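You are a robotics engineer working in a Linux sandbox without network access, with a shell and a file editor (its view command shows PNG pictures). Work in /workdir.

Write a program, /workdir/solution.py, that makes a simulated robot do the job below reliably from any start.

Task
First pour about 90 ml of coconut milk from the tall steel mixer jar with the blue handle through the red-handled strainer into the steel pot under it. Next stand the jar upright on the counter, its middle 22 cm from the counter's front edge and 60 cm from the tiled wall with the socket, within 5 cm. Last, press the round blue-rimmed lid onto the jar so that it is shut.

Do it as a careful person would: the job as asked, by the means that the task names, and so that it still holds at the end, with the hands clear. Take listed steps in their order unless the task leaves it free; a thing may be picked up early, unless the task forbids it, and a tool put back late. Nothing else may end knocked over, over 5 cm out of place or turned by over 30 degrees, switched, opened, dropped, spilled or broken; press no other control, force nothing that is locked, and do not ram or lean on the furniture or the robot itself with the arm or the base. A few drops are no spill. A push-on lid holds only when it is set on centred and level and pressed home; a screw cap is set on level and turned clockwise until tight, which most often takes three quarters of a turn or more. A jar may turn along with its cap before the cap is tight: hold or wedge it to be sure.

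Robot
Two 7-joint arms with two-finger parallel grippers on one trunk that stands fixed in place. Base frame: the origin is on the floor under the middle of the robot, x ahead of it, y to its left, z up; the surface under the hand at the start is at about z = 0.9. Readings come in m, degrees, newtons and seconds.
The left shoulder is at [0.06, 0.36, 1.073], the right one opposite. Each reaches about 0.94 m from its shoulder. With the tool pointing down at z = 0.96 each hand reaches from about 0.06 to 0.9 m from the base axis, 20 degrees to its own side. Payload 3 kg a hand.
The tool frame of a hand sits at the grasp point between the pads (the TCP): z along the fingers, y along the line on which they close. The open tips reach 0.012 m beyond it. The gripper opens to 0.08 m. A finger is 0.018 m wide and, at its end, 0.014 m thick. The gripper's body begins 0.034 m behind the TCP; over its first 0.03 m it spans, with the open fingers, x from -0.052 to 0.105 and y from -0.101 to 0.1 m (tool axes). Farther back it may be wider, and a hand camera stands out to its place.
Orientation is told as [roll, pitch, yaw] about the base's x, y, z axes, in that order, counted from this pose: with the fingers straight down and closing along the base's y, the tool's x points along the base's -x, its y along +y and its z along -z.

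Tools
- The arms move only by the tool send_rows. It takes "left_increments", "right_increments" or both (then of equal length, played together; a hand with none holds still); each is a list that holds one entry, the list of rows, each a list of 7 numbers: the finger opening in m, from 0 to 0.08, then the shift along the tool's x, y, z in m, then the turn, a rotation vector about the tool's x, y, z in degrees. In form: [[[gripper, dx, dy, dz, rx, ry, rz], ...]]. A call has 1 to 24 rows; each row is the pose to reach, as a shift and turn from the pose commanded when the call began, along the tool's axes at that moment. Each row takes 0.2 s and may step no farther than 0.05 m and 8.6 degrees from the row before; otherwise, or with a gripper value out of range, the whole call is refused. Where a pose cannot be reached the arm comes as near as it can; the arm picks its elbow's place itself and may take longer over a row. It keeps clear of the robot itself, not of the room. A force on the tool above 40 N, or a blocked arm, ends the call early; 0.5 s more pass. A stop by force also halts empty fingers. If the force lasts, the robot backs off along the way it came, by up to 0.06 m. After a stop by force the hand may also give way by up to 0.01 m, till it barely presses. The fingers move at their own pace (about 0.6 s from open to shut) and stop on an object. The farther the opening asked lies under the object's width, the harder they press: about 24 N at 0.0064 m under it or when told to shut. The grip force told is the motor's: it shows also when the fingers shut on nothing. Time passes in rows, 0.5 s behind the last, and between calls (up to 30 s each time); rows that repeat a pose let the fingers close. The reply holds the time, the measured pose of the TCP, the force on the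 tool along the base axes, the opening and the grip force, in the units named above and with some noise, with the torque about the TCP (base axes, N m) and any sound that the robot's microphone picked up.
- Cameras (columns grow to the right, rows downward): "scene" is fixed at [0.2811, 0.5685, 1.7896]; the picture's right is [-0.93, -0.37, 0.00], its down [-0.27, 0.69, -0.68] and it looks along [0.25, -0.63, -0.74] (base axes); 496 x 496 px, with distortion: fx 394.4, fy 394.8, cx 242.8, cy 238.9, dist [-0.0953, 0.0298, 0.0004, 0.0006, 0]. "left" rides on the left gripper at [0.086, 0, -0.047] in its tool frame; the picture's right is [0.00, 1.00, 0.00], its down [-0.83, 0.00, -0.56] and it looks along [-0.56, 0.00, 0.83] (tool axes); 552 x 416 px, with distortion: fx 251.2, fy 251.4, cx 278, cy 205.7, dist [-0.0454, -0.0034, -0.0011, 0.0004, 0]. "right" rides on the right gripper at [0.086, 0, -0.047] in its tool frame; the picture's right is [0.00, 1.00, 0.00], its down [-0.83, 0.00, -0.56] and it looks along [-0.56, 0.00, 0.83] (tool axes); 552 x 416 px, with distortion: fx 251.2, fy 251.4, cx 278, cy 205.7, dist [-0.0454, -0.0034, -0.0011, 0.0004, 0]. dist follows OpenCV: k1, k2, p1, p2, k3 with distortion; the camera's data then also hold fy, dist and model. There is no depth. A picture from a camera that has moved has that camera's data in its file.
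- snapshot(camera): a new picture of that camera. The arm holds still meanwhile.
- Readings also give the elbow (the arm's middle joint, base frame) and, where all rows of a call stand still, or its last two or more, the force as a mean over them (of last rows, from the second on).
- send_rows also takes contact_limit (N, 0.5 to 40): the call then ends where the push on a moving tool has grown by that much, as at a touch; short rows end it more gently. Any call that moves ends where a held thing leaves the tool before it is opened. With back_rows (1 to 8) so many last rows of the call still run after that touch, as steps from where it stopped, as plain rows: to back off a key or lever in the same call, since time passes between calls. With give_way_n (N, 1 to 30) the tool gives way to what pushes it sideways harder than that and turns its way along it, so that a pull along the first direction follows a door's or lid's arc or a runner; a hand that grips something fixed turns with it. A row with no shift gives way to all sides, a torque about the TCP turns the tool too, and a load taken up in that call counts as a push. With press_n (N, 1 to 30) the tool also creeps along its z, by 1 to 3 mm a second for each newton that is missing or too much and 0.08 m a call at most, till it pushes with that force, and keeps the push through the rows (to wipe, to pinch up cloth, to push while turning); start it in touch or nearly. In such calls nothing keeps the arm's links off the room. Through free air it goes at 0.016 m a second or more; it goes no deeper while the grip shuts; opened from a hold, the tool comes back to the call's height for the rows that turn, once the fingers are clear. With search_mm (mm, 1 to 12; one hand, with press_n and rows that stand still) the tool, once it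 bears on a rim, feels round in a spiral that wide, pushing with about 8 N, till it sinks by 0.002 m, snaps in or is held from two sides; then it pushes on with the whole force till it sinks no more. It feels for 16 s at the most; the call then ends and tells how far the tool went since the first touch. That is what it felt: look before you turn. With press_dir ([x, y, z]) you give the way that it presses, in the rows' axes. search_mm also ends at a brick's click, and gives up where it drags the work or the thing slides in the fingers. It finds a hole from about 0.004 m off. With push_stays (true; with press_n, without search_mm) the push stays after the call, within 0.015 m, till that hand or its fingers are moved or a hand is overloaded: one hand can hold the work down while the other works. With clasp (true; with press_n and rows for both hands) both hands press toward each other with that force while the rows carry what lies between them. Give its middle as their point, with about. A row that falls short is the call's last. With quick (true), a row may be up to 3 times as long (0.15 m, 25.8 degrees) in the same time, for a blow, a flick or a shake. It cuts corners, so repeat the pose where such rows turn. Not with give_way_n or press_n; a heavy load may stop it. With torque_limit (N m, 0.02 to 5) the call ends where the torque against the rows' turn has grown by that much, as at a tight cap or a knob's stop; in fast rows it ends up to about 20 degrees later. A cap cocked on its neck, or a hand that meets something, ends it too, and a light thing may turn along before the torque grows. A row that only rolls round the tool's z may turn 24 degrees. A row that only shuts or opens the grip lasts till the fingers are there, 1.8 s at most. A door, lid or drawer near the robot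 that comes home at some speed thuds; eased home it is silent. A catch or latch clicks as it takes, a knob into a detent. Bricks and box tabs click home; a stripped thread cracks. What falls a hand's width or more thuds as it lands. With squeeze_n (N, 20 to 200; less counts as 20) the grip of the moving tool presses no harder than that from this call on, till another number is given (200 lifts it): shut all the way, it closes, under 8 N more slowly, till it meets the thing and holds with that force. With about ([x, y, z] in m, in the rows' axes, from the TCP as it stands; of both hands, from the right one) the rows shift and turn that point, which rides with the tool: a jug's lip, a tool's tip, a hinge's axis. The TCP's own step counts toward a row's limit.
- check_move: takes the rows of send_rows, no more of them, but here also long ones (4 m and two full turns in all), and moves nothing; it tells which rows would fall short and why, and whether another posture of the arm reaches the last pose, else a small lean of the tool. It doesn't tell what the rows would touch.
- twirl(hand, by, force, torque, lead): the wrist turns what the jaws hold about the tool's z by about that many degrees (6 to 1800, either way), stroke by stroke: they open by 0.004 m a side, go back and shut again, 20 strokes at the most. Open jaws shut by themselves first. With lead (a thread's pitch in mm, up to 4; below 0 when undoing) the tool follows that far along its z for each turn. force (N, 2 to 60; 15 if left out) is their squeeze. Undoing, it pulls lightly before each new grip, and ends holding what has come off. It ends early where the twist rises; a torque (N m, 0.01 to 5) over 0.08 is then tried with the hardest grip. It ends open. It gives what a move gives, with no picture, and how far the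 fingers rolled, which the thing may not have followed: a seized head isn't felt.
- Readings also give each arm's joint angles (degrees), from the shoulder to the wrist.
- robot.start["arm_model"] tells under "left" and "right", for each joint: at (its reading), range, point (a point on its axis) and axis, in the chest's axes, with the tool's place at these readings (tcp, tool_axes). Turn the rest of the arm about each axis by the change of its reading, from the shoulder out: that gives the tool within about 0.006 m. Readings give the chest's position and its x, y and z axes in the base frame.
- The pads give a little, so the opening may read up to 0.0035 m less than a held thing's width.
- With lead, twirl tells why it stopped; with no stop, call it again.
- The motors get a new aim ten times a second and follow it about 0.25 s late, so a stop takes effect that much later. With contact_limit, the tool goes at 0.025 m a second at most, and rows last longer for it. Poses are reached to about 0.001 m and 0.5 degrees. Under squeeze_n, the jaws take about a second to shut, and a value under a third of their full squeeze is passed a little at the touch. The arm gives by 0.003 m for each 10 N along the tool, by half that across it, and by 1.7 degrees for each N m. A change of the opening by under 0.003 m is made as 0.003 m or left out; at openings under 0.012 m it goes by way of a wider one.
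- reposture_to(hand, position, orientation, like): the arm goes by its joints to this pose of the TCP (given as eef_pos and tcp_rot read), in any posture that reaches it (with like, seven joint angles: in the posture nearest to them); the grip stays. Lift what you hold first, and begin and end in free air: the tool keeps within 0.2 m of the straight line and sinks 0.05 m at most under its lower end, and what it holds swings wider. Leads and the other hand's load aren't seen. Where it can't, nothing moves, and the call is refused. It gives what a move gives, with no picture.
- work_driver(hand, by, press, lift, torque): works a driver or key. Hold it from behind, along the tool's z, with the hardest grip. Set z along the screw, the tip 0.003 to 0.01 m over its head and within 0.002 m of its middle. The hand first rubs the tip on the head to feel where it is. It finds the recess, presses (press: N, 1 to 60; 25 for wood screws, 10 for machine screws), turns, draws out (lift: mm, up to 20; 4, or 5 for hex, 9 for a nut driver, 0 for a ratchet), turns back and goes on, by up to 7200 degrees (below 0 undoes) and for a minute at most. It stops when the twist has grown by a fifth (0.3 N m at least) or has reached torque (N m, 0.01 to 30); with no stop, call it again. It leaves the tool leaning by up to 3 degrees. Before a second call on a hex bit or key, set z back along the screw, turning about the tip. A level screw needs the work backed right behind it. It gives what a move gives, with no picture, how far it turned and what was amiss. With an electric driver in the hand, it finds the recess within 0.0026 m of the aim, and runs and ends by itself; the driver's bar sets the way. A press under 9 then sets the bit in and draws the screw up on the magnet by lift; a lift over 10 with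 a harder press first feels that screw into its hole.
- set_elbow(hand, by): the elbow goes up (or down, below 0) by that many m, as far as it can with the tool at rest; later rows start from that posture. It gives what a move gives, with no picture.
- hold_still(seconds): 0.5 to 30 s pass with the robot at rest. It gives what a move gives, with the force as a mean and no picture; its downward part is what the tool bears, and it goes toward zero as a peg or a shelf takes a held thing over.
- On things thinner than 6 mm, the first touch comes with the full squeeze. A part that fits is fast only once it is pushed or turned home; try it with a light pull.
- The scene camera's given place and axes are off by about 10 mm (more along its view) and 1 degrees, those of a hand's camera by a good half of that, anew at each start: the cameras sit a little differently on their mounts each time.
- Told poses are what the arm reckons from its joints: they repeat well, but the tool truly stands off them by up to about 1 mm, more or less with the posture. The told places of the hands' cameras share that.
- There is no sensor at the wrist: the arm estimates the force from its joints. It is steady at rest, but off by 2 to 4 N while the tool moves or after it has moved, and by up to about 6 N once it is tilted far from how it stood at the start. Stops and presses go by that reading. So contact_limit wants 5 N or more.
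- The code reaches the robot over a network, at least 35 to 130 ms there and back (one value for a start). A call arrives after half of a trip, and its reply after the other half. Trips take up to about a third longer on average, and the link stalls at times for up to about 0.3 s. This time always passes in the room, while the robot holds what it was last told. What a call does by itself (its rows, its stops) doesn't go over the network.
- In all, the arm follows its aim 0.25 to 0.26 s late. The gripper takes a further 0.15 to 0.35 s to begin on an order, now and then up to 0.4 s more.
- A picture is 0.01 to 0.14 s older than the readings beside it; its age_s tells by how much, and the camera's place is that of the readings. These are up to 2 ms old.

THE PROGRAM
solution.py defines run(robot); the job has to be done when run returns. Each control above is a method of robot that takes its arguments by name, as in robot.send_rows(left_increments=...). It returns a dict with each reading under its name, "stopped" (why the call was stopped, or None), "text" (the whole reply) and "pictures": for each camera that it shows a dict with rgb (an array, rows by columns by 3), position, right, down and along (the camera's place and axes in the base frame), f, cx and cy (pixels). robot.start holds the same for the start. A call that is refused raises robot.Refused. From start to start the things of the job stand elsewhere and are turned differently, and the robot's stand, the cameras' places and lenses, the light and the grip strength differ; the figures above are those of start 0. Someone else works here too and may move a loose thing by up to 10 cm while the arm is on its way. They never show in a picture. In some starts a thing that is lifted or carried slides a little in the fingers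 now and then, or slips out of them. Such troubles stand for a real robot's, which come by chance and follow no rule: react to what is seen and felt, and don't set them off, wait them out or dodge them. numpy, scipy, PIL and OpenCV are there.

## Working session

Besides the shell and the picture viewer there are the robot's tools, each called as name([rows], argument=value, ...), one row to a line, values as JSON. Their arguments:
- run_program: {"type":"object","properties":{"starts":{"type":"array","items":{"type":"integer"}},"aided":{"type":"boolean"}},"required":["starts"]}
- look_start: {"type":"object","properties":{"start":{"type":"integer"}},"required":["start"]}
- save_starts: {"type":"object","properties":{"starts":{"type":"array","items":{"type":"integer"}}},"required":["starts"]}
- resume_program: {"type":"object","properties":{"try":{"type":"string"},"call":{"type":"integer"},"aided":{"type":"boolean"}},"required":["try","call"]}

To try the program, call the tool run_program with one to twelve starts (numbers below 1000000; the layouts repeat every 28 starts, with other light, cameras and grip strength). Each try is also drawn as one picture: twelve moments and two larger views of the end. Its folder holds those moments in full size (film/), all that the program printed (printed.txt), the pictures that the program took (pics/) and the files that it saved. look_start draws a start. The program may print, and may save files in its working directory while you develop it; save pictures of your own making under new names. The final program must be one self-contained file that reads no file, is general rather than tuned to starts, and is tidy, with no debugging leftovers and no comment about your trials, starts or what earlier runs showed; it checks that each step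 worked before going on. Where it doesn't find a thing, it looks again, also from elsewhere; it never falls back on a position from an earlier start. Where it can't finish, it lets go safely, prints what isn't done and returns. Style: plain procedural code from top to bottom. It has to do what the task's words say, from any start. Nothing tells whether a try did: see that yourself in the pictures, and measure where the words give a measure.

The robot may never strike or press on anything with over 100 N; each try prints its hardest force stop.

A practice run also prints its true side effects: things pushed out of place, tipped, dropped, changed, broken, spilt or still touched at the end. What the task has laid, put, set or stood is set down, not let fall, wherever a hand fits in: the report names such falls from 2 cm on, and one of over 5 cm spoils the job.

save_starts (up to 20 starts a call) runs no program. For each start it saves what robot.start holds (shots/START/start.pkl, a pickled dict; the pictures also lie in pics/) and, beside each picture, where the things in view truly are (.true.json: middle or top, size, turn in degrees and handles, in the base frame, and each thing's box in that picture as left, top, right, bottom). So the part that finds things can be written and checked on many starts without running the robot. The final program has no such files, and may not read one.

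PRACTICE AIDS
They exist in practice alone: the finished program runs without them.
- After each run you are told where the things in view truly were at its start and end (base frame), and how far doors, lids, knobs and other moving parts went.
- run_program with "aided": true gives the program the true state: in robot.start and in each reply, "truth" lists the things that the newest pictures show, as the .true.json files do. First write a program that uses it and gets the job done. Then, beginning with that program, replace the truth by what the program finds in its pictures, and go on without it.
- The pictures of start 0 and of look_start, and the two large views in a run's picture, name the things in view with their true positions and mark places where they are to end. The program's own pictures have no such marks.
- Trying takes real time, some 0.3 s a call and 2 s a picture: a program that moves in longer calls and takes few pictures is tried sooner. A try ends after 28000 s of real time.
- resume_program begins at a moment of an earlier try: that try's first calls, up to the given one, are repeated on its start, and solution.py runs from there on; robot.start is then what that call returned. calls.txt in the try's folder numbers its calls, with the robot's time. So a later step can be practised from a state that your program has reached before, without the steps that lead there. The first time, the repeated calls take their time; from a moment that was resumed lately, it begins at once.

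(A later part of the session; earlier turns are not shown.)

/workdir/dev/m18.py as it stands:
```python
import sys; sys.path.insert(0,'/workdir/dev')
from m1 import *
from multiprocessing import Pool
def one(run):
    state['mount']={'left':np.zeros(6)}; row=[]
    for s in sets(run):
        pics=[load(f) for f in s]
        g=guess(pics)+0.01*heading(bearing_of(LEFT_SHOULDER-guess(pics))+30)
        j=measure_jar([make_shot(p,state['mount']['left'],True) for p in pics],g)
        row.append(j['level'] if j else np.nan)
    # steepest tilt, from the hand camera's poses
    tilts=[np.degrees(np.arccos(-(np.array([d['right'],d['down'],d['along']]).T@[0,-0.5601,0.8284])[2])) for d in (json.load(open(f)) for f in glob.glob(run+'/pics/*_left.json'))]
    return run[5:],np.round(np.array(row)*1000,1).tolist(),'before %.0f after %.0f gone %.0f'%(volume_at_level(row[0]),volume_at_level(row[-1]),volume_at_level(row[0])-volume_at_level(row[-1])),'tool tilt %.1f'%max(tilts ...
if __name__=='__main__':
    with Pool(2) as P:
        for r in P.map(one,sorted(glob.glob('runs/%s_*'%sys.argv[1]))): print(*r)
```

run_program(starts=[30796,30825,30854,30883,40012,40043,40074,40105,40136,40167,40198,40229])

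```text
start 30796: the program ran to its end; ended at 237 s after 171 calls; force stops 0; side effects: none; picture: runs/068_start30796/film.png
truly, at the start (base frame, m): mixer jar middle [0.409, -0.016, 1.008], turned -97.0 degrees; steel pot middle [0.813, 0.161, 0.95], turned -90.0 degrees; black granite counter top [0.7, 0.1, 0.9], turned -90.0 degrees; square bowl middle [0.641, 0.317, 0.932], turned -79.0 degrees; chilli paste bowl middle [0.535, 0.297, 0.918], turned -90.0 degrees; steel tumbler middle [0.644, -0.287, 0.953], turned -90.0 degrees; square plate middle [0.596, 0.356, 0.908], turned -85.0 degrees; mixer speed dial middle [0.824, -0.156, 0.989], turned to -0.0 degrees (shut 0.0, open 105.0); strainer middle [0.747, 0.106, 0.976], turned -139.0 degrees; mixer coupler middle [0.928, -0.202, 1.084], turned to -0.0 degrees (shut 0.0, open 360.0); mixer jar lid middle [0.36, 0.2, 0.925], turned -90.0 degrees
truly, at the end (base frame, m): mixer jar middle [0.442, -0.087, 1.008], turned 40.0 degrees; steel pot middle [0.813, 0.161, 0.95], turned -90.0 degrees; black granite counter top [0.7, 0.1, 0.9], turned -90.0 degrees; mixer plug middle [0.56, -0.673, 1.11], turned 180.0 degrees; peeled garlic clove middle [0.51, -0.428, 0.908]; garlic bowl middle [0.52, -0.43, 0.912], turned -90.0 degrees; peeled garlic clove middle [0.53, -0.431, 0.908]; top right counter unit drawer middle [0.453, -0.445, 0.779], slid to 0.0 (shut 0.0, open 0.475); mixer jar lid middle [0.423, -0.103, 1.132], turned -90.0 degrees; steel tumbler middle [0.644, -0.287, 0.953], turned -90.0 degrees; chilli paste bowl middle [0.535, 0.297, 0.918], turned -90.0 degrees
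truly, parts that move: mixer speed dial turns from 0 (shut) to 105 (open) degrees: -0 at the start, -0 to -0 on the way, -0 at the end; mixer coupler turns from 0 (shut) to 360 (open) degrees: -0 at the start, -0 to -0 on the way, -0 at the end; socket switch turns from -8 (shut) to 8 (open) degrees: 8 at the start, 8 to 8 on the way, 8 at the end; mixer reset button slides from 0 (shut) to 3 (open) mm: -0 at the start, -0 to -0 on the way, -0 at the end; top right counter unit drawer slides from 0 (shut) to 475 (open) mm: 0 at the start, 0 to 0 on the way, 0 at the end

start 30825: the program ran to its end; ended at 326 s after 239 calls; force stops 0; side effects: none; picture: runs/068_start30825/film.png
truly, at the start (base frame, m): mixer jar middle [0.419, -0.02, 1.008], turned -87.0 degrees; steel pot middle [0.813, 0.161, 0.95], turned -90.0 degrees; black granite counter top [0.7, 0.1, 0.9], turned -90.0 degrees; chilli paste bowl middle [0.535, 0.297, 0.918], turned -90.0 degrees; square bowl middle [0.641, 0.317, 0.932], turned -78.0 degrees; strainer middle [0.747, 0.106, 0.976], turned -139.0 degrees; mixer jar lid middle [0.36, 0.2, 0.925], turned -90.0 degrees; square plate middle [0.596, 0.356, 0.908], turned -85.0 degrees; steel tumbler middle [0.644, -0.287, 0.953], turned -90.0 degrees; coconut pulp middle [0.811, 0.16, 0.967]
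truly, at the end (base frame, m): mixer jar middle [0.442, -0.089, 1.008], turned 41.0 degrees; steel pot middle [0.813, 0.161, 0.95], turned -90.0 degrees; black granite counter top [0.7, 0.1, 0.9], turned -90.0 degrees; socket switch middle [0.482, -0.68, 1.109], turned to 8.0 degrees (shut -8.0, open 8.0); mixer plug middle [0.56, -0.673, 1.11], turned -180.0 degrees; peeled garlic clove middle [0.51, -0.428, 0.908]; garlic bowl middle [0.52, -0.43, 0.912], turned -90.0 degrees; peeled garlic clove middle [0.53, -0.431, 0.908]; top right counter unit drawer middle [0.453, -0.445, 0.779], slid to 0.0 (shut 0.0, open 0.475); mixer jar lid middle [0.423, -0.106, 1.132], turned -90.0 degrees; steel tumbler middle [0.644, -0.287, 0.953], turned -90.0 degrees; chilli paste bowl middle [0.535, 0.297, 0.918], turned -90.0 degrees
truly, parts that move: socket switch turns from -8 (shut) to 8 (open) degrees: 8 at the start, 8 to 8 on the way, 8 at the end; mixer speed dial turns from 0 (shut) to 105 (open) degrees: -0 at the start, -0 to -0 on the way, -0 at the end; mixer reset button slides from 0 (shut) to 3 (open) mm: -0 at the start, -0 to -0 on the way, -0 at the end; mixer coupler turns from 0 (shut) to 360 (open) degrees: -0 at the start, -0 to -0 on the way, -0 at the end; top right counter unit drawer slides from 0 (shut) to 475 (open) mm: 0 at the start, 0 to 0 on the way, 0 at the end

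start 30854: the program ran to its end; ended at 249 s after 167 calls; force stops 0; side effects: none; picture: runs/068_start30854/film.png
truly, at the start (base frame, m): mixer jar middle [0.419, -0.025, 1.008], turned -6.0 degrees; steel pot middle [0.813, 0.161, 0.95], turned -90.0 degrees; black granite counter top [0.7, 0.1, 0.9], turned -90.0 degrees; steel tumbler middle [0.644, -0.287, 0.953], turned -90.0 degrees; chilli paste bowl middle [0.535, 0.297, 0.918], turned -90.0 degrees
truly, at the end (base frame, m): mixer jar middle [0.439, -0.095, 1.008], turned 40.0 degrees; steel pot middle [0.813, 0.161, 0.95], turned -90.0 degrees; black granite counter top [0.7, 0.1, 0.9], turned -90.0 degrees; mixer plug middle [0.56, -0.673, 1.11], turned 180.0 degrees; peeled garlic clove middle [0.51, -0.428, 0.908]; garlic bowl middle [0.52, -0.43, 0.912], turned -90.0 degrees; peeled garlic clove middle [0.53, -0.431, 0.908]; mixer jar lid middle [0.42, -0.111, 1.132], turned -90.0 degrees; steel tumbler middle [0.644, -0.287, 0.953], turned -90.0 degrees; chilli paste bowl middle [0.535, 0.297, 0.918], turned -90.0 degrees
truly, parts that move: socket switch turns from -8 (shut) to 8 (open) degrees: 8 at the start, 8 to 8 on the way, 8 at the end; mixer speed dial turns from 0 (shut) to 105 (open) degrees: -0 at the start, -0 to -0 on the way, -0 at the end; mixer reset button slides from 0 (shut) to 3 (open) mm: -0 at the start, -0 to -0 on the way, -0 at the end; mixer coupler turns from 0 (shut) to 360 (open) degrees: -0 at the start, -0 to -0 on the way, -0 at the end

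start 30883: the program ran to its end; ended at 239 s after 170 calls; force stops 0; side effects: none; picture: runs/068_start30883/film.png
truly, at the start (base frame, m): mixer jar middle [0.397, -0.049, 1.008], turned -62.0 degrees; steel pot middle [0.813, 0.161, 0.95], turned -90.0 degrees; black granite counter top [0.7, 0.1, 0.9], turned -90.0 degrees; chilli paste bowl middle [0.535, 0.297, 0.918], turned -90.0 degrees; mixer jar lid middle [0.36, 0.2, 0.925], turned -90.0 degrees; square bowl middle [0.641, 0.317, 0.932], turned -78.0 degrees; steel tumbler middle [0.644, -0.287, 0.953], turned -90.0 degrees
truly, at the end (base frame, m): mixer jar middle [0.446, -0.086, 1.008], turned 39.0 degrees; steel pot middle [0.813, 0.161, 0.95], turned -90.0 degrees; black granite counter top [0.7, 0.1, 0.9], turned -90.0 degrees; socket switch middle [0.482, -0.68, 1.109], turned to 8.0 degrees (shut -8.0, open 8.0); mixer plug middle [0.56, -0.673, 1.11], turned -180.0 degrees; peeled garlic clove middle [0.51, -0.428, 0.908]; garlic bowl middle [0.52, -0.43, 0.912], turned -90.0 degrees; peeled garlic clove middle [0.53, -0.431, 0.908]; mixer jar lid middle [0.426, -0.102, 1.132], turned -90.0 degrees; steel tumbler middle [0.644, -0.287, 0.953], turned -90.0 degrees; chilli paste bowl middle [0.535, 0.297, 0.918], turned -90.0 degrees
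truly, parts that move: socket switch turns from -8 (shut) to 8 (open) degrees: 8 at the start, 8 to 8 on the way, 8 at the end; mixer speed dial turns from 0 (shut) to 105 (open) degrees: -0 at the start, -0 to -0 on the way, -0 at the end; mixer reset button slides from 0 (shut) to 3 (open) mm: -0 at the start, -0 to -0 on the way, -0 at the end; mixer coupler turns from 0 (shut) to 360 (open) degrees: -0 at the start, -0 to -0 on the way, -0 at the end

start 40012: the program ran to its end; ended at 419 s after 290 calls; force stops 0; side effects: none; picture: runs/068_start40012/film.png
truly, at the start (base frame, m): mixer jar middle [0.411, -0.024, 1.008], turned -84.0 degrees; steel pot middle [0.813, 0.161, 0.95], turned -90.0 degrees; black granite counter top [0.7, 0.1, 0.9], turned -90.0 degrees; steel tumbler middle [0.644, -0.287, 0.953], turned -90.0 degrees; mixer jar lid middle [0.36, 0.2, 0.925], turned -90.0 degrees; chilli paste bowl middle [0.535, 0.297, 0.918], turned -90.0 degrees
truly, at the end (base frame, m): mixer jar middle [0.438, -0.084, 1.008], turned 40.0 degrees; steel pot middle [0.813, 0.161, 0.95], turned -90.0 degrees; black granite counter top [0.7, 0.1, 0.9], turned -90.0 degrees; socket switch middle [0.482, -0.68, 1.109], turned to 8.0 degrees (shut -8.0, open 8.0); mixer plug middle [0.56, -0.673, 1.11], turned 180.0 degrees; peeled garlic clove middle [0.51, -0.428, 0.908]; garlic bowl middle [0.52, -0.43, 0.912], turned -90.0 degrees; peeled garlic clove middle [0.53, -0.431, 0.908]; mixer jar lid middle [0.419, -0.1, 1.132], turned -90.0 degrees; steel tumbler middle [0.644, -0.287, 0.953], turned -90.0 degrees; chilli paste bowl middle [0.535, 0.297, 0.918], turned -90.0 degrees
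truly, parts that move: socket switch turns from -8 (shut) to 8 (open) degrees: 8 at the start, 8 to 8 on the way, 8 at the end; top right counter unit drawer slides from 0 (shut) to 475 (open) mm: 0 at the start, 0 to 0 on the way, 0 at the end; mixer reset button slides from 0 (shut) to 3 (open) mm: -0 at the start, -0 to -0 on the way, -0 at the end; mixer coupler turns from 0 (shut) to 360 (open) degrees: -0 at the start, -0 to -0 on the way, -0 at the end; mixer speed dial turns from 0 (shut) to 105 (open) degrees: -0 at the start, -0 to -0 on the way, -0 at the end; left counter cupboard door turns from 0 (shut) to 108 (open) degrees: 0 at the start, 0 to 0 on the way, 0 at the end

start 40043: the program ran to its end; ended at 309 s after 215 calls; force stops 0; side effects: none; picture: runs/068_start40043/film.png
truly, at the start (base frame, m): mixer jar middle [0.477, -0.005, 1.008], turned 165.0 degrees; steel pot middle [0.863, 0.161, 0.95], turned -90.0 degrees; black granite counter top [0.75, 0.1, 0.9], turned -90.0 degrees; chilli paste bowl middle [0.585, 0.297, 0.918], turned -90.0 degrees; square bowl middle [0.691, 0.317, 0.932], turned -78.0 degrees; steel tumbler middle [0.694, -0.287, 0.953], turned -90.0 degrees; mixer jar lid middle [0.41, 0.2, 0.925], turned -90.0 degrees; strainer middle [0.797, 0.106, 0.976], turned -139.0 degrees; square plate middle [0.646, 0.356, 0.908], turned -85.0 degrees
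truly, at the end (base frame, m): mixer jar middle [0.49, -0.094, 1.008], turned 40.0 degrees; steel pot middle [0.863, 0.161, 0.95], turned -90.0 degrees; black granite counter top [0.75, 0.1, 0.9], turned -90.0 degrees; socket switch middle [0.532, -0.68, 1.109], turned to 8.0 degrees (shut -8.0, open 8.0); mixer plug middle [0.61, -0.673, 1.11], turned -180.0 degrees; peeled garlic clove middle [0.56, -0.428, 0.908]; garlic bowl middle [0.57, -0.43, 0.912], turned -90.0 degrees; peeled garlic clove middle [0.58, -0.431, 0.908]; top right counter unit drawer middle [0.503, -0.445, 0.779], slid to 0.0 (shut 0.0, open 0.475); mixer jar lid middle [0.47, -0.11, 1.132], turned -90.0 degrees
truly, parts that move: socket switch turns from -8 (shut) to 8 (open) degrees: 8 at the start, 8 to 8 on the way, 8 at the end; mixer speed dial turns from 0 (shut) to 105 (open) degrees: -0 at the start, -0 to -0 on the way, -0 at the end; mixer reset button slides from 0 (shut) to 3 (open) mm: -0 at the start, -0 to -0 on the way, -0 at the end; jar safety pin slides from 0 (shut) to 4 (open) mm: -0 at the start, -0 to -0 on the way, -0 at the end; mixer coupler turns from 0 (shut) to 360 (open) degrees: -0 at the start, -0 to -0 on the way, -0 at the end; top right counter unit drawer slides from 0 (shut) to 475 (open) mm: 0 at the start, 0 to 0 on the way, 0 at the end

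start 40074: the program ran to its end; ended at 247 s after 173 calls; force stops 0; side effects: none; picture: runs/068_start40074/film.png
truly, at the start (base frame, m): mixer jar middle [0.411, 0.009, 1.008], turned -90.0 degrees; steel pot middle [0.813, 0.211, 0.95], turned -90.0 degrees; black granite counter top [0.7, 0.15, 0.9], turned -90.0 degrees; steel tumbler middle [0.644, -0.237, 0.953], turned -90.0 degrees; mixer jar lid middle [0.36, 0.25, 0.925], turned -90.0 degrees; chilli paste bowl middle [0.535, 0.347, 0.918], turned -90.0 degrees; mixer speed dial middle [0.824, -0.106, 0.989], turned to -0.0 degrees (shut 0.0, open 105.0); mixer coupler middle [0.928, -0.152, 1.084], turned to -0.0 degrees (shut 0.0, open 360.0); square bowl middle [0.641, 0.367, 0.932], turned -79.0 degrees; peeled garlic clove middle [0.53, -0.381, 0.908]; garlic bowl middle [0.52, -0.38, 0.912], turned -90.0 degrees; peeled garlic clove middle [0.51, -0.378, 0.908]; square plate middle [0.596, 0.406, 0.908], turned -85.0 degrees; mixer cord middle [0.797, -0.273, 0.918]; mixer reset button middle [0.89, -0.046, 0.986], slid to -0.0 (shut 0.0, open 0.003); mixer grinder middle [0.928, -0.152, 1.0], turned -132.0 degrees
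truly, at the end (base frame, m): mixer jar middle [0.444, -0.032, 1.008], turned 40.0 degrees; steel pot middle [0.813, 0.211, 0.95], turned -90.0 degrees; black granite counter top [0.7, 0.15, 0.9], turned -90.0 degrees; socket switch middle [0.482, -0.63, 1.109], turned to 8.0 degrees (shut -8.0, open 8.0); peeled garlic clove middle [0.51, -0.378, 0.908]; mixer plug middle [0.56, -0.623, 1.11], turned 180.0 degrees; garlic bowl middle [0.52, -0.38, 0.912], turned -90.0 degrees; peeled garlic clove middle [0.53, -0.381, 0.908]; mixer jar lid middle [0.425, -0.048, 1.132], turned -90.0 degrees; steel tumbler middle [0.644, -0.237, 0.953], turned -90.0 degrees; chilli paste bowl middle [0.535, 0.347, 0.918], turned -90.0 degrees
truly, parts that move: mixer speed dial turns from 0 (shut) to 105 (open) degrees: -0 at the start, -0 to -0 on the way, -0 at the end; mixer coupler turns from 0 (shut) to 360 (open) degrees: -0 at the start, -0 to -0 on the way, -0 at the end; mixer reset button slides from 0 (shut) to 3 (open) mm: -0 at the start, -0 to -0 on the way, -0 at the end; socket switch turns from -8 (shut) to 8 (open) degrees: 8 at the start, 8 to 8 on the way, 8 at the end

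start 40105: the program ran to its end; ended at 344 s after 237 calls; force stops 0; side effects: none; picture: runs/068_start40105/film.png
truly, at the start (base frame, m): mixer jar middle [0.404, 0.002, 1.008], turned -170.0 degrees; steel pot middle [0.813, 0.161, 0.95], turned -90.0 degrees; black granite counter top [0.7, 0.1, 0.9], turned -90.0 degrees; steel tumbler middle [0.644, -0.287, 0.953], turned -90.0 degrees; chilli paste bowl middle [0.535, 0.297, 0.918], turned -90.0 degrees; square bowl middle [0.641, 0.317, 0.932], turned -78.0 degrees; square plate middle [0.596, 0.356, 0.908], turned -85.0 degrees; strainer middle [0.747, 0.106, 0.976], turned -139.0 degrees; mixer speed dial middle [0.824, -0.156, 0.989], turned to -0.0 degrees (shut 0.0, open 105.0); mixer jar lid middle [0.36, 0.2, 0.925], turned -90.0 degrees
truly, at the end (base frame, m): mixer jar middle [0.44, -0.092, 1.008], turned 40.0 degrees; steel pot middle [0.813, 0.161, 0.95], turned -90.0 degrees; black granite counter top [0.7, 0.1, 0.9], turned -90.0 degrees; mixer plug middle [0.56, -0.673, 1.11], turned -180.0 degrees; peeled garlic clove middle [0.51, -0.428, 0.908]; garlic bowl middle [0.52, -0.43, 0.912], turned -90.0 degrees; peeled garlic clove middle [0.53, -0.431, 0.908]; top right counter unit drawer middle [0.453, -0.445, 0.779], slid to 0.0 (shut 0.0, open 0.475); mixer jar lid middle [0.421, -0.108, 1.132], turned -90.0 degrees; steel tumbler middle [0.644, -0.287, 0.953], turned -90.0 degrees; chilli paste bowl middle [0.535, 0.297, 0.918], turned -90.0 degrees
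truly, parts that move: mixer speed dial turns from 0 (shut) to 105 (open) degrees: -0 at the start, -0 to -0 on the way, -0 at the end; socket switch turns from -8 (shut) to 8 (open) degrees: 8 at the start, 8 to 8 on the way, 8 at the end; mixer reset button slides from 0 (shut) to 3 (open) mm: -0 at the start, -0 to -0 on the way, -0 at the end; mixer coupler turns from 0 (shut) to 360 (open) degrees: -0 at the start, -0 to -0 on the way, -0 at the end; top right counter unit drawer slides from 0 (shut) to 475 (open) mm: 0 at the start, 0 to 0 on the way, 0 at the end

start 40136: the program ran to its end; ended at 311 s after 215 calls; force stops 0; side effects: none; picture: runs/068_start40136/film.png
truly, at the start (base frame, m): mixer jar middle [0.417, 0.003, 1.008], turned -166.0 degrees; steel pot middle [0.813, 0.161, 0.95], turned -90.0 degrees; black granite counter top [0.7, 0.1, 0.9], turned -90.0 degrees; chilli paste bowl middle [0.535, 0.297, 0.918], turned -90.0 degrees; square bowl middle [0.641, 0.317, 0.932], turned -78.0 degrees; mixer jar lid middle [0.36, 0.2, 0.925], turned -90.0 degrees; square plate middle [0.596, 0.356, 0.908], turned -85.0 degrees; strainer middle [0.747, 0.106, 0.976], turned -139.0 degrees; steel tumbler middle [0.644, -0.287, 0.953], turned -90.0 degrees; coconut pulp middle [0.811, 0.16, 0.967]
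truly, at the end (base frame, m): mixer jar middle [0.442, -0.083, 1.008], turned 40.0 degrees; steel pot middle [0.813, 0.161, 0.95], turned -90.0 degrees; black granite counter top [0.7, 0.1, 0.9], turned -90.0 degrees; socket switch middle [0.482, -0.68, 1.109], turned to 8.0 degrees (shut -8.0, open 8.0); peeled garlic clove middle [0.51, -0.428, 0.908]; mixer plug middle [0.56, -0.673, 1.11], turned -180.0 degrees; garlic bowl middle [0.52, -0.43, 0.912], turned -90.0 degrees; peeled garlic clove middle [0.53, -0.431, 0.908]; top right counter unit drawer middle [0.453, -0.445, 0.779], slid to 0.0 (shut 0.0, open 0.475); mixer jar lid middle [0.423, -0.099, 1.132], turned -90.0 degrees; steel tumbler middle [0.644, -0.287, 0.953], turned -90.0 degrees; chilli paste bowl middle [0.535, 0.297, 0.918], turned -90.0 degrees
truly, parts that move: socket switch turns from -8 (shut) to 8 (open) degrees: 8 at the start, 8 to 8 on the way, 8 at the end; top right counter unit drawer slides from 0 (shut) to 475 (open) mm: 0 at the start, 0 to 0 on the way, 0 at the end; mixer speed dial turns from 0 (shut) to 105 (open) degrees: -0 at the start, -0 to -0 on the way, -0 at the end; mixer reset button slides from 0 (shut) to 3 (open) mm: -0 at the start, -0 to -0 on the way, -0 at the end; mixer coupler turns from 0 (shut) to 360 (open) degrees: -0 at the start, -0 to -0 on the way, -0 at the end

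start 40167: the program ran to its end; ended at 445 s after 310 calls; force stops 0; side effects: none; picture: runs/068_start40167/film.png
truly, at the start (base frame, m): mixer jar middle [0.428, -0.021, 1.008], turned 172.0 degrees; steel pot middle [0.813, 0.161, 0.95], turned -90.0 degrees; black granite counter top [0.7, 0.1, 0.9], turned -90.0 degrees; square bowl middle [0.641, 0.317, 0.932], turned -78.0 degrees; strainer middle [0.747, 0.106, 0.976], turned -139.0 degrees; chilli paste bowl middle [0.535, 0.297, 0.918], turned -90.0 degrees; square plate middle [0.596, 0.356, 0.908], turned -85.0 degrees; coconut pulp middle [0.811, 0.16, 0.967]; mixer jar lid middle [0.36, 0.2, 0.925], turned -90.0 degrees
truly, at the end (base frame, m): mixer jar middle [0.441, -0.078, 1.008], turned 40.0 degrees; steel pot middle [0.813, 0.161, 0.95], turned -90.0 degrees; black granite counter top [0.7, 0.1, 0.9], turned -90.0 degrees; socket switch middle [0.482, -0.68, 1.109], turned to 8.0 degrees (shut -8.0, open 8.0); peeled garlic clove middle [0.51, -0.428, 0.908]; mixer plug middle [0.56, -0.673, 1.11], turned -180.0 degrees; garlic bowl middle [0.52, -0.43, 0.912], turned -90.0 degrees; peeled garlic clove middle [0.53, -0.431, 0.908]; top right counter unit drawer middle [0.453, -0.445, 0.779], slid to 0.0 (shut 0.0, open 0.475); mixer jar lid middle [0.422, -0.094, 1.132], turned -90.0 degrees; steel tumbler middle [0.644, -0.287, 0.953], turned -90.0 degrees; chilli paste bowl middle [0.535, 0.297, 0.918], turned -90.0 degrees
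truly, parts that move: socket switch turns from -8 (shut) to 8 (open) degrees: 8 at the start, 8 to 8 on the way, 8 at the end; mixer speed dial turns from 0 (shut) to 105 (open) degrees: -0 at the start, -0 to -0 on the way, -0 at the end; mixer reset button slides from 0 (shut) to 3 (open) mm: -0 at the start, -0 to -0 on the way, -0 at the end; mixer coupler turns from 0 (shut) to 360 (open) degrees: -0 at the start, -0 to -0 on the way, -0 at the end; top right counter unit drawer slides from 0 (shut) to 475 (open) mm: 0 at the start, 0 to 0 on the way, 0 at the end

start 40198: the program ran to its end; ended at 244 s after 176 calls; force stops 0; side effects: none; picture: runs/068_start40198/film.png
truly, at the start (base frame, m): mixer jar middle [0.455, 0.045, 1.008], turned -96.0 degrees; steel pot middle [0.813, 0.211, 0.95], turned -90.0 degrees; black granite counter top [0.7, 0.15, 0.9], turned -90.0 degrees; chilli paste bowl middle [0.535, 0.347, 0.918], turned -90.0 degrees; square bowl middle [0.641, 0.367, 0.932], turned -78.0 degrees; square plate middle [0.596, 0.406, 0.908], turned -85.0 degrees; mixer jar lid middle [0.36, 0.25, 0.925], turned -90.0 degrees; strainer middle [0.747, 0.156, 0.976], turned -139.0 degrees; coconut pulp middle [0.811, 0.21, 0.967]; steel tumbler middle [0.644, -0.237, 0.953], turned -90.0 degrees
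truly, at the end (base frame, m): mixer jar middle [0.442, -0.035, 1.008], turned 40.0 degrees; steel pot middle [0.813, 0.211, 0.95], turned -90.0 degrees; black granite counter top [0.7, 0.15, 0.9], turned -90.0 degrees; socket switch middle [0.482, -0.63, 1.109], turned to 8.0 degrees (shut -8.0, open 8.0); mixer plug middle [0.56, -0.623, 1.11], turned -180.0 degrees; peeled garlic clove middle [0.51, -0.378, 0.908]; garlic bowl middle [0.52, -0.38, 0.912], turned -90.0 degrees; peeled garlic clove middle [0.53, -0.381, 0.908]; top right counter unit drawer middle [0.453, -0.395, 0.779], slid to 0.0 (shut 0.0, open 0.475); mixer jar lid middle [0.423, -0.051, 1.132], turned -90.0 degrees; steel tumbler middle [0.644, -0.237, 0.953], turned -90.0 degrees; chilli paste bowl middle [0.535, 0.347, 0.918], turned -90.0 degrees
truly, parts that move: socket switch turns from -8 (shut) to 8 (open) degrees: 8 at the start, 8 to 8 on the way, 8 at the end; top right counter unit drawer slides from 0 (shut) to 475 (open) mm: 0 at the start, 0 to 0 on the way, 0 at the end; mixer speed dial turns from 0 (shut) to 105 (open) degrees: -0 at the start, -0 to -0 on the way, -0 at the end; mixer reset button slides from 0 (shut) to 3 (open) mm: -0 at the start, -0 to -0 on the way, -0 at the end; mixer coupler turns from 0 (shut) to 360 (open) degrees: -0 at the start, -0 to -0 on the way, -0 at the end

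start 40229: the program ran to its end; ended at 304 s after 217 calls; force stops 0; side effects: none; picture: runs/068_start40229/film.png
truly, at the start (base frame, m): mixer jar middle [0.407, 0.07, 1.008], turned 12.0 degrees; steel pot middle [0.813, 0.211, 0.95], turned -90.0 degrees; black granite counter top [0.7, 0.15, 0.9], turned -90.0 degrees; chilli paste bowl middle [0.535, 0.347, 0.918], turned -90.0 degrees; square bowl middle [0.641, 0.367, 0.932], turned -78.0 degrees; square plate middle [0.596, 0.406, 0.908], turned -85.0 degrees; mixer jar lid middle [0.36, 0.25, 0.925], turned -90.0 degrees; strainer middle [0.747, 0.156, 0.976], turned -139.0 degrees; steel tumbler middle [0.644, -0.237, 0.953], turned -90.0 degrees; coconut pulp middle [0.811, 0.21, 0.967]
truly, at the end (base frame, m): mixer jar middle [0.437, -0.034, 1.008], turned 42.0 degrees; steel pot middle [0.813, 0.211, 0.95], turned -90.0 degrees; black granite counter top [0.7, 0.15, 0.9], turned -90.0 degrees; mixer plug middle [0.56, -0.623, 1.11], turned -180.0 degrees; peeled garlic clove middle [0.51, -0.378, 0.908]; garlic bowl middle [0.52, -0.38, 0.912], turned -90.0 degrees; peeled garlic clove middle [0.53, -0.381, 0.908]; top right counter unit drawer middle [0.453, -0.395, 0.779], slid to 0.0 (shut 0.0, open 0.475); mixer jar lid middle [0.419, -0.05, 1.132], turned -90.0 degrees; steel tumbler middle [0.644, -0.237, 0.953], turned -90.0 degrees; chilli paste bowl middle [0.535, 0.347, 0.918], turned -90.0 degrees
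truly, parts that move: top right counter unit drawer slides from 0 (shut) to 475 (open) mm: 0 at the start, 0 to 0 on the way, 0 at the end; socket switch turns from -8 (shut) to 8 (open) degrees: 8 at the start, 8 to 8 on the way, 8 at the end; mixer speed dial turns from 0 (shut) to 105 (open) degrees: -0 at the start, -0 to -0 on the way, -0 at the end; mixer reset button slides from 0 (shut) to 3 (open) mm: -0 at the start, -0 to -0 on the way, -0 at the end; mixer coupler turns from 0 (shut) to 360 (open) degrees: -0 at the start, -0 to -0 on the way, -0 at the end; left counter cupboard door turns from 0 (shut) to 108 (open) degrees: 0 at the start, 0 to 0 on the way, 0 at the end
```

```bash
cd /workdir; md5sum solution.py /tmp/sol.py dev/old/solution_068.py; timeout 550 python dev/m18.py 068 2>&1 | tail -60
```

```text
9b547c9ae6419de2eefe886f4b2c9f92  solution.py
9b547c9ae6419de2eefe886f4b2c9f92  /tmp/sol.py
9b547c9ae6419de2eefe886f4b2c9f92  dev/old/solution_068.py
/workdir/dev/m18.py:12: RuntimeWarning: invalid value encountered in arccos
  tilts=[np.degrees(np.arccos(-(np.array([d['right'],d['down'],d['along']]).T@[0,-0.5601,0.8284])[2])) for d in (json.load(open(f)) for f in glob.glob(run+'/pics/*_left.json'))]
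/workdir/dev/m18.py:12: RuntimeWarning: invalid value encountered in arccos
  tilts=[np.degrees(np.arccos(-(np.array([d['right'],d['down'],d['along']]).T@[0,-0.5601,0.8284])[2])) for d in (json.load(open(f)) for f in glob.glob(run+'/pics/*_left.json'))]
068_start30796 [57.9, 46.6] before 123 after 29 gone 94 tool tilt 81.5
068_start30825 [59.1, 59.2, 50.5] before 136 after 50 gone 86 tool tilt 81.3
068_start30854 [59.6, 51.9] before 142 after 59 gone 83 tool tilt 80.3
068_start30883 [58.7, 48.4] before 132 after 39 gone 93 tool tilt 79.6
068_start40012 [59.8, 52.7, 49.4] before 144 after 44 gone 100 tool tilt 81.0
068_start40043 [59.7, 59.4, 50.8] before 143 after 52 gone 91 tool tilt 80.8
068_start40074 [57.4, 45.3] before 118 after 23 gone 96 tool tilt 81.8
068_start40105 [58.8, 58.5, 48.1] before 134 after 37 gone 96 tool tilt 79.2
068_start40136 [57.7, 57.8, 45.2] before 122 after 22 gone 99 tool tilt 83.1
068_start40167 [57.9, 57.9, 58.1, 46.7, 46.5] before 123 after 29 gone 94 tool tilt nan
068_start40198 [58.8, 49.6] before 134 after 45 gone 88 tool tilt 78.8
068_start40229 [57.6, 47.4, 47.5] before 120 after 34 gone 86 tool tilt 82.0
```

```bash
cd /workdir; ls runs | grep '^068'; ls runs/068_start40167 | head; for d in runs/068_*; do echo == $d; cat $d/printed.txt | head -5; done
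```

```text
068_start30796
068_start30825
068_start30854
068_start30883
068_start40012
068_start40043
068_start40074
068_start40105
068_start40136
068_start40167
068_start40198
068_start40229
calls.txt
film
film.png
pics
printed.txt
solution.py
== runs/068_start30796
== runs/068_start30825
== runs/068_start30854
== runs/068_start30883
== runs/068_start40012
== runs/068_start40043
== runs/068_start40074
== runs/068_start40105
== runs/068_start40136
== runs/068_start40167
== runs/068_start40198
== runs/068_start40229
```

View /workdir/runs/068_start40167/film.png

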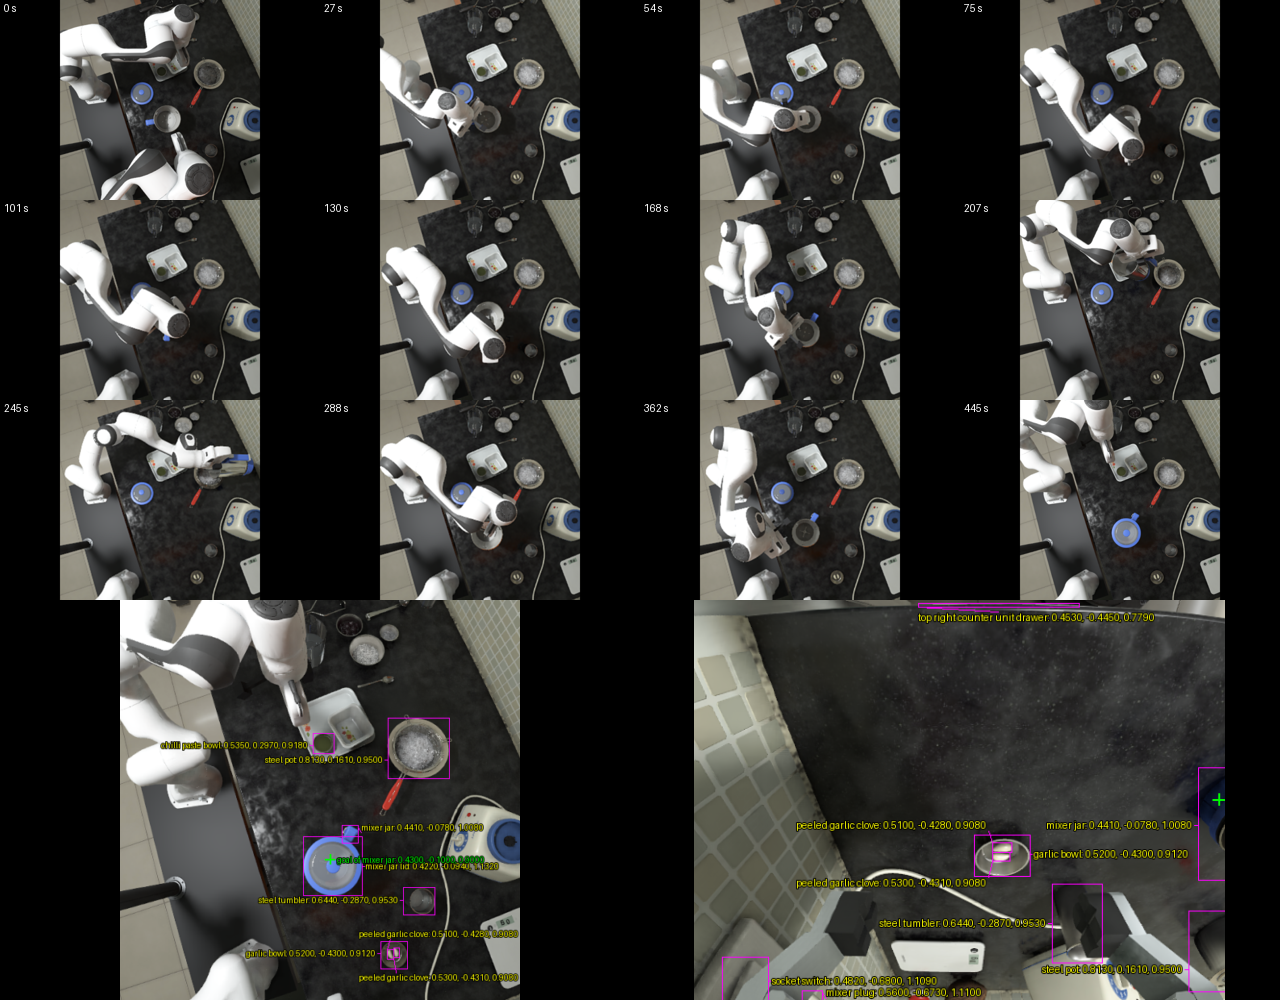

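```bash
cd /workdir; for d in runs/068_*; do echo "$d $(md5sum < $d/solution.py | cut -c1-8) calls=$(wc -l < $d/calls.txt)"; done; head -c 1500 runs/068_start40167/calls.txt; echo; grep -il -E "thud|left the tool|leaves" runs/068_*/calls.txt
```

```text
runs/068_start30796 9b547c9a calls=171
runs/068_start30825 9b547c9a calls=239
runs/068_start30854 9b547c9a calls=167
runs/068_start30883 9b547c9a calls=170
runs/068_start40012 9b547c9a calls=290
runs/068_start40043 9b547c9a calls=215
runs/068_start40074 9b547c9a calls=173
runs/068_start40105 9b547c9a calls=237
runs/068_start40136 9b547c9a calls=215
runs/068_start40167 9b547c9a calls=310
runs/068_start40198 9b547c9a calls=176
runs/068_start40229 9b547c9a calls=217
1 1.4 s send_rows
2 2.8 s send_rows
3 3.9 s hold_still
4 4.0 s snapshot
5 5.9 s send_rows
6 7.0 s hold_still
7 7.1 s snapshot
8 8.3 s send_rows
9 10.5 s send_rows
10 11.6 s hold_still
11 11.7 s snapshot
12 13.9 s send_rows
13 15.0 s hold_still
14 15.1 s snapshot
15 19.1 s send_rows
16 20.3 s send_rows
17 21.4 s hold_still
18 21.5 s snapshot
19 22.7 s send_rows
20 23.8 s hold_still
21 23.9 s snapshot
22 26.9 s send_rows
23 28.1 s hold_still
24 28.2 s snapshot
25 29.4 s send_rows
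26 30.5 s hold_still
27 30.6 s snapshot
28 36.4 s send_rows
29 39.0 s send_rows
30 40.0 s hold_still
31 40.1 s snapshot
32 42.8 s send_rows
33 43.9 s hold_still
34 44.0 s snapshot
35 46.4 s send_rows
36 47.5 s hold_still
37 47.6 s snapshot
38 49.4 s send_rows
39 50.2 s send_rows
40 53.4 s send_rows
41 54.5 s hold_still
42 54.6 s snapshot
43 55.8 s send_rows
44 58.4 s send_rows
45 59.5 s hold_still
46 59.6 s snapshot
47 61.7 s send_rows
48 63.7 s send_rows
49 63.8 s snapshot
50 68.6 s send_rows
51 68.7 s snapshot
52 71.2 s send_rows
53 71.3 s snapshot
54 73.3 s send_rows
55 75.1 s send_rows
56 76.9 s send_rows
57 78.0 s hold_still
58 78.1 s snapshot
59 82.2 s send_rows
60 83.4 s send_rows
61 84.5 s hold_still
62 84.6 s snapshot
63 86.6 s send_rows
64 87.7 s hold_still
65 87.8 s snapshot
66 91.6 s send_rows
67 92.7 s hold_still
68 92.8 s snapshot
69 94.0 s send_rows
70 95.2 s hold_still
71 95.3 s snapshot
72 101.1 s send_rows
73 103.7 s send_rows
74 104.8 s hold_still
75 104.9 s snapshot
76 107.2 s send_
```

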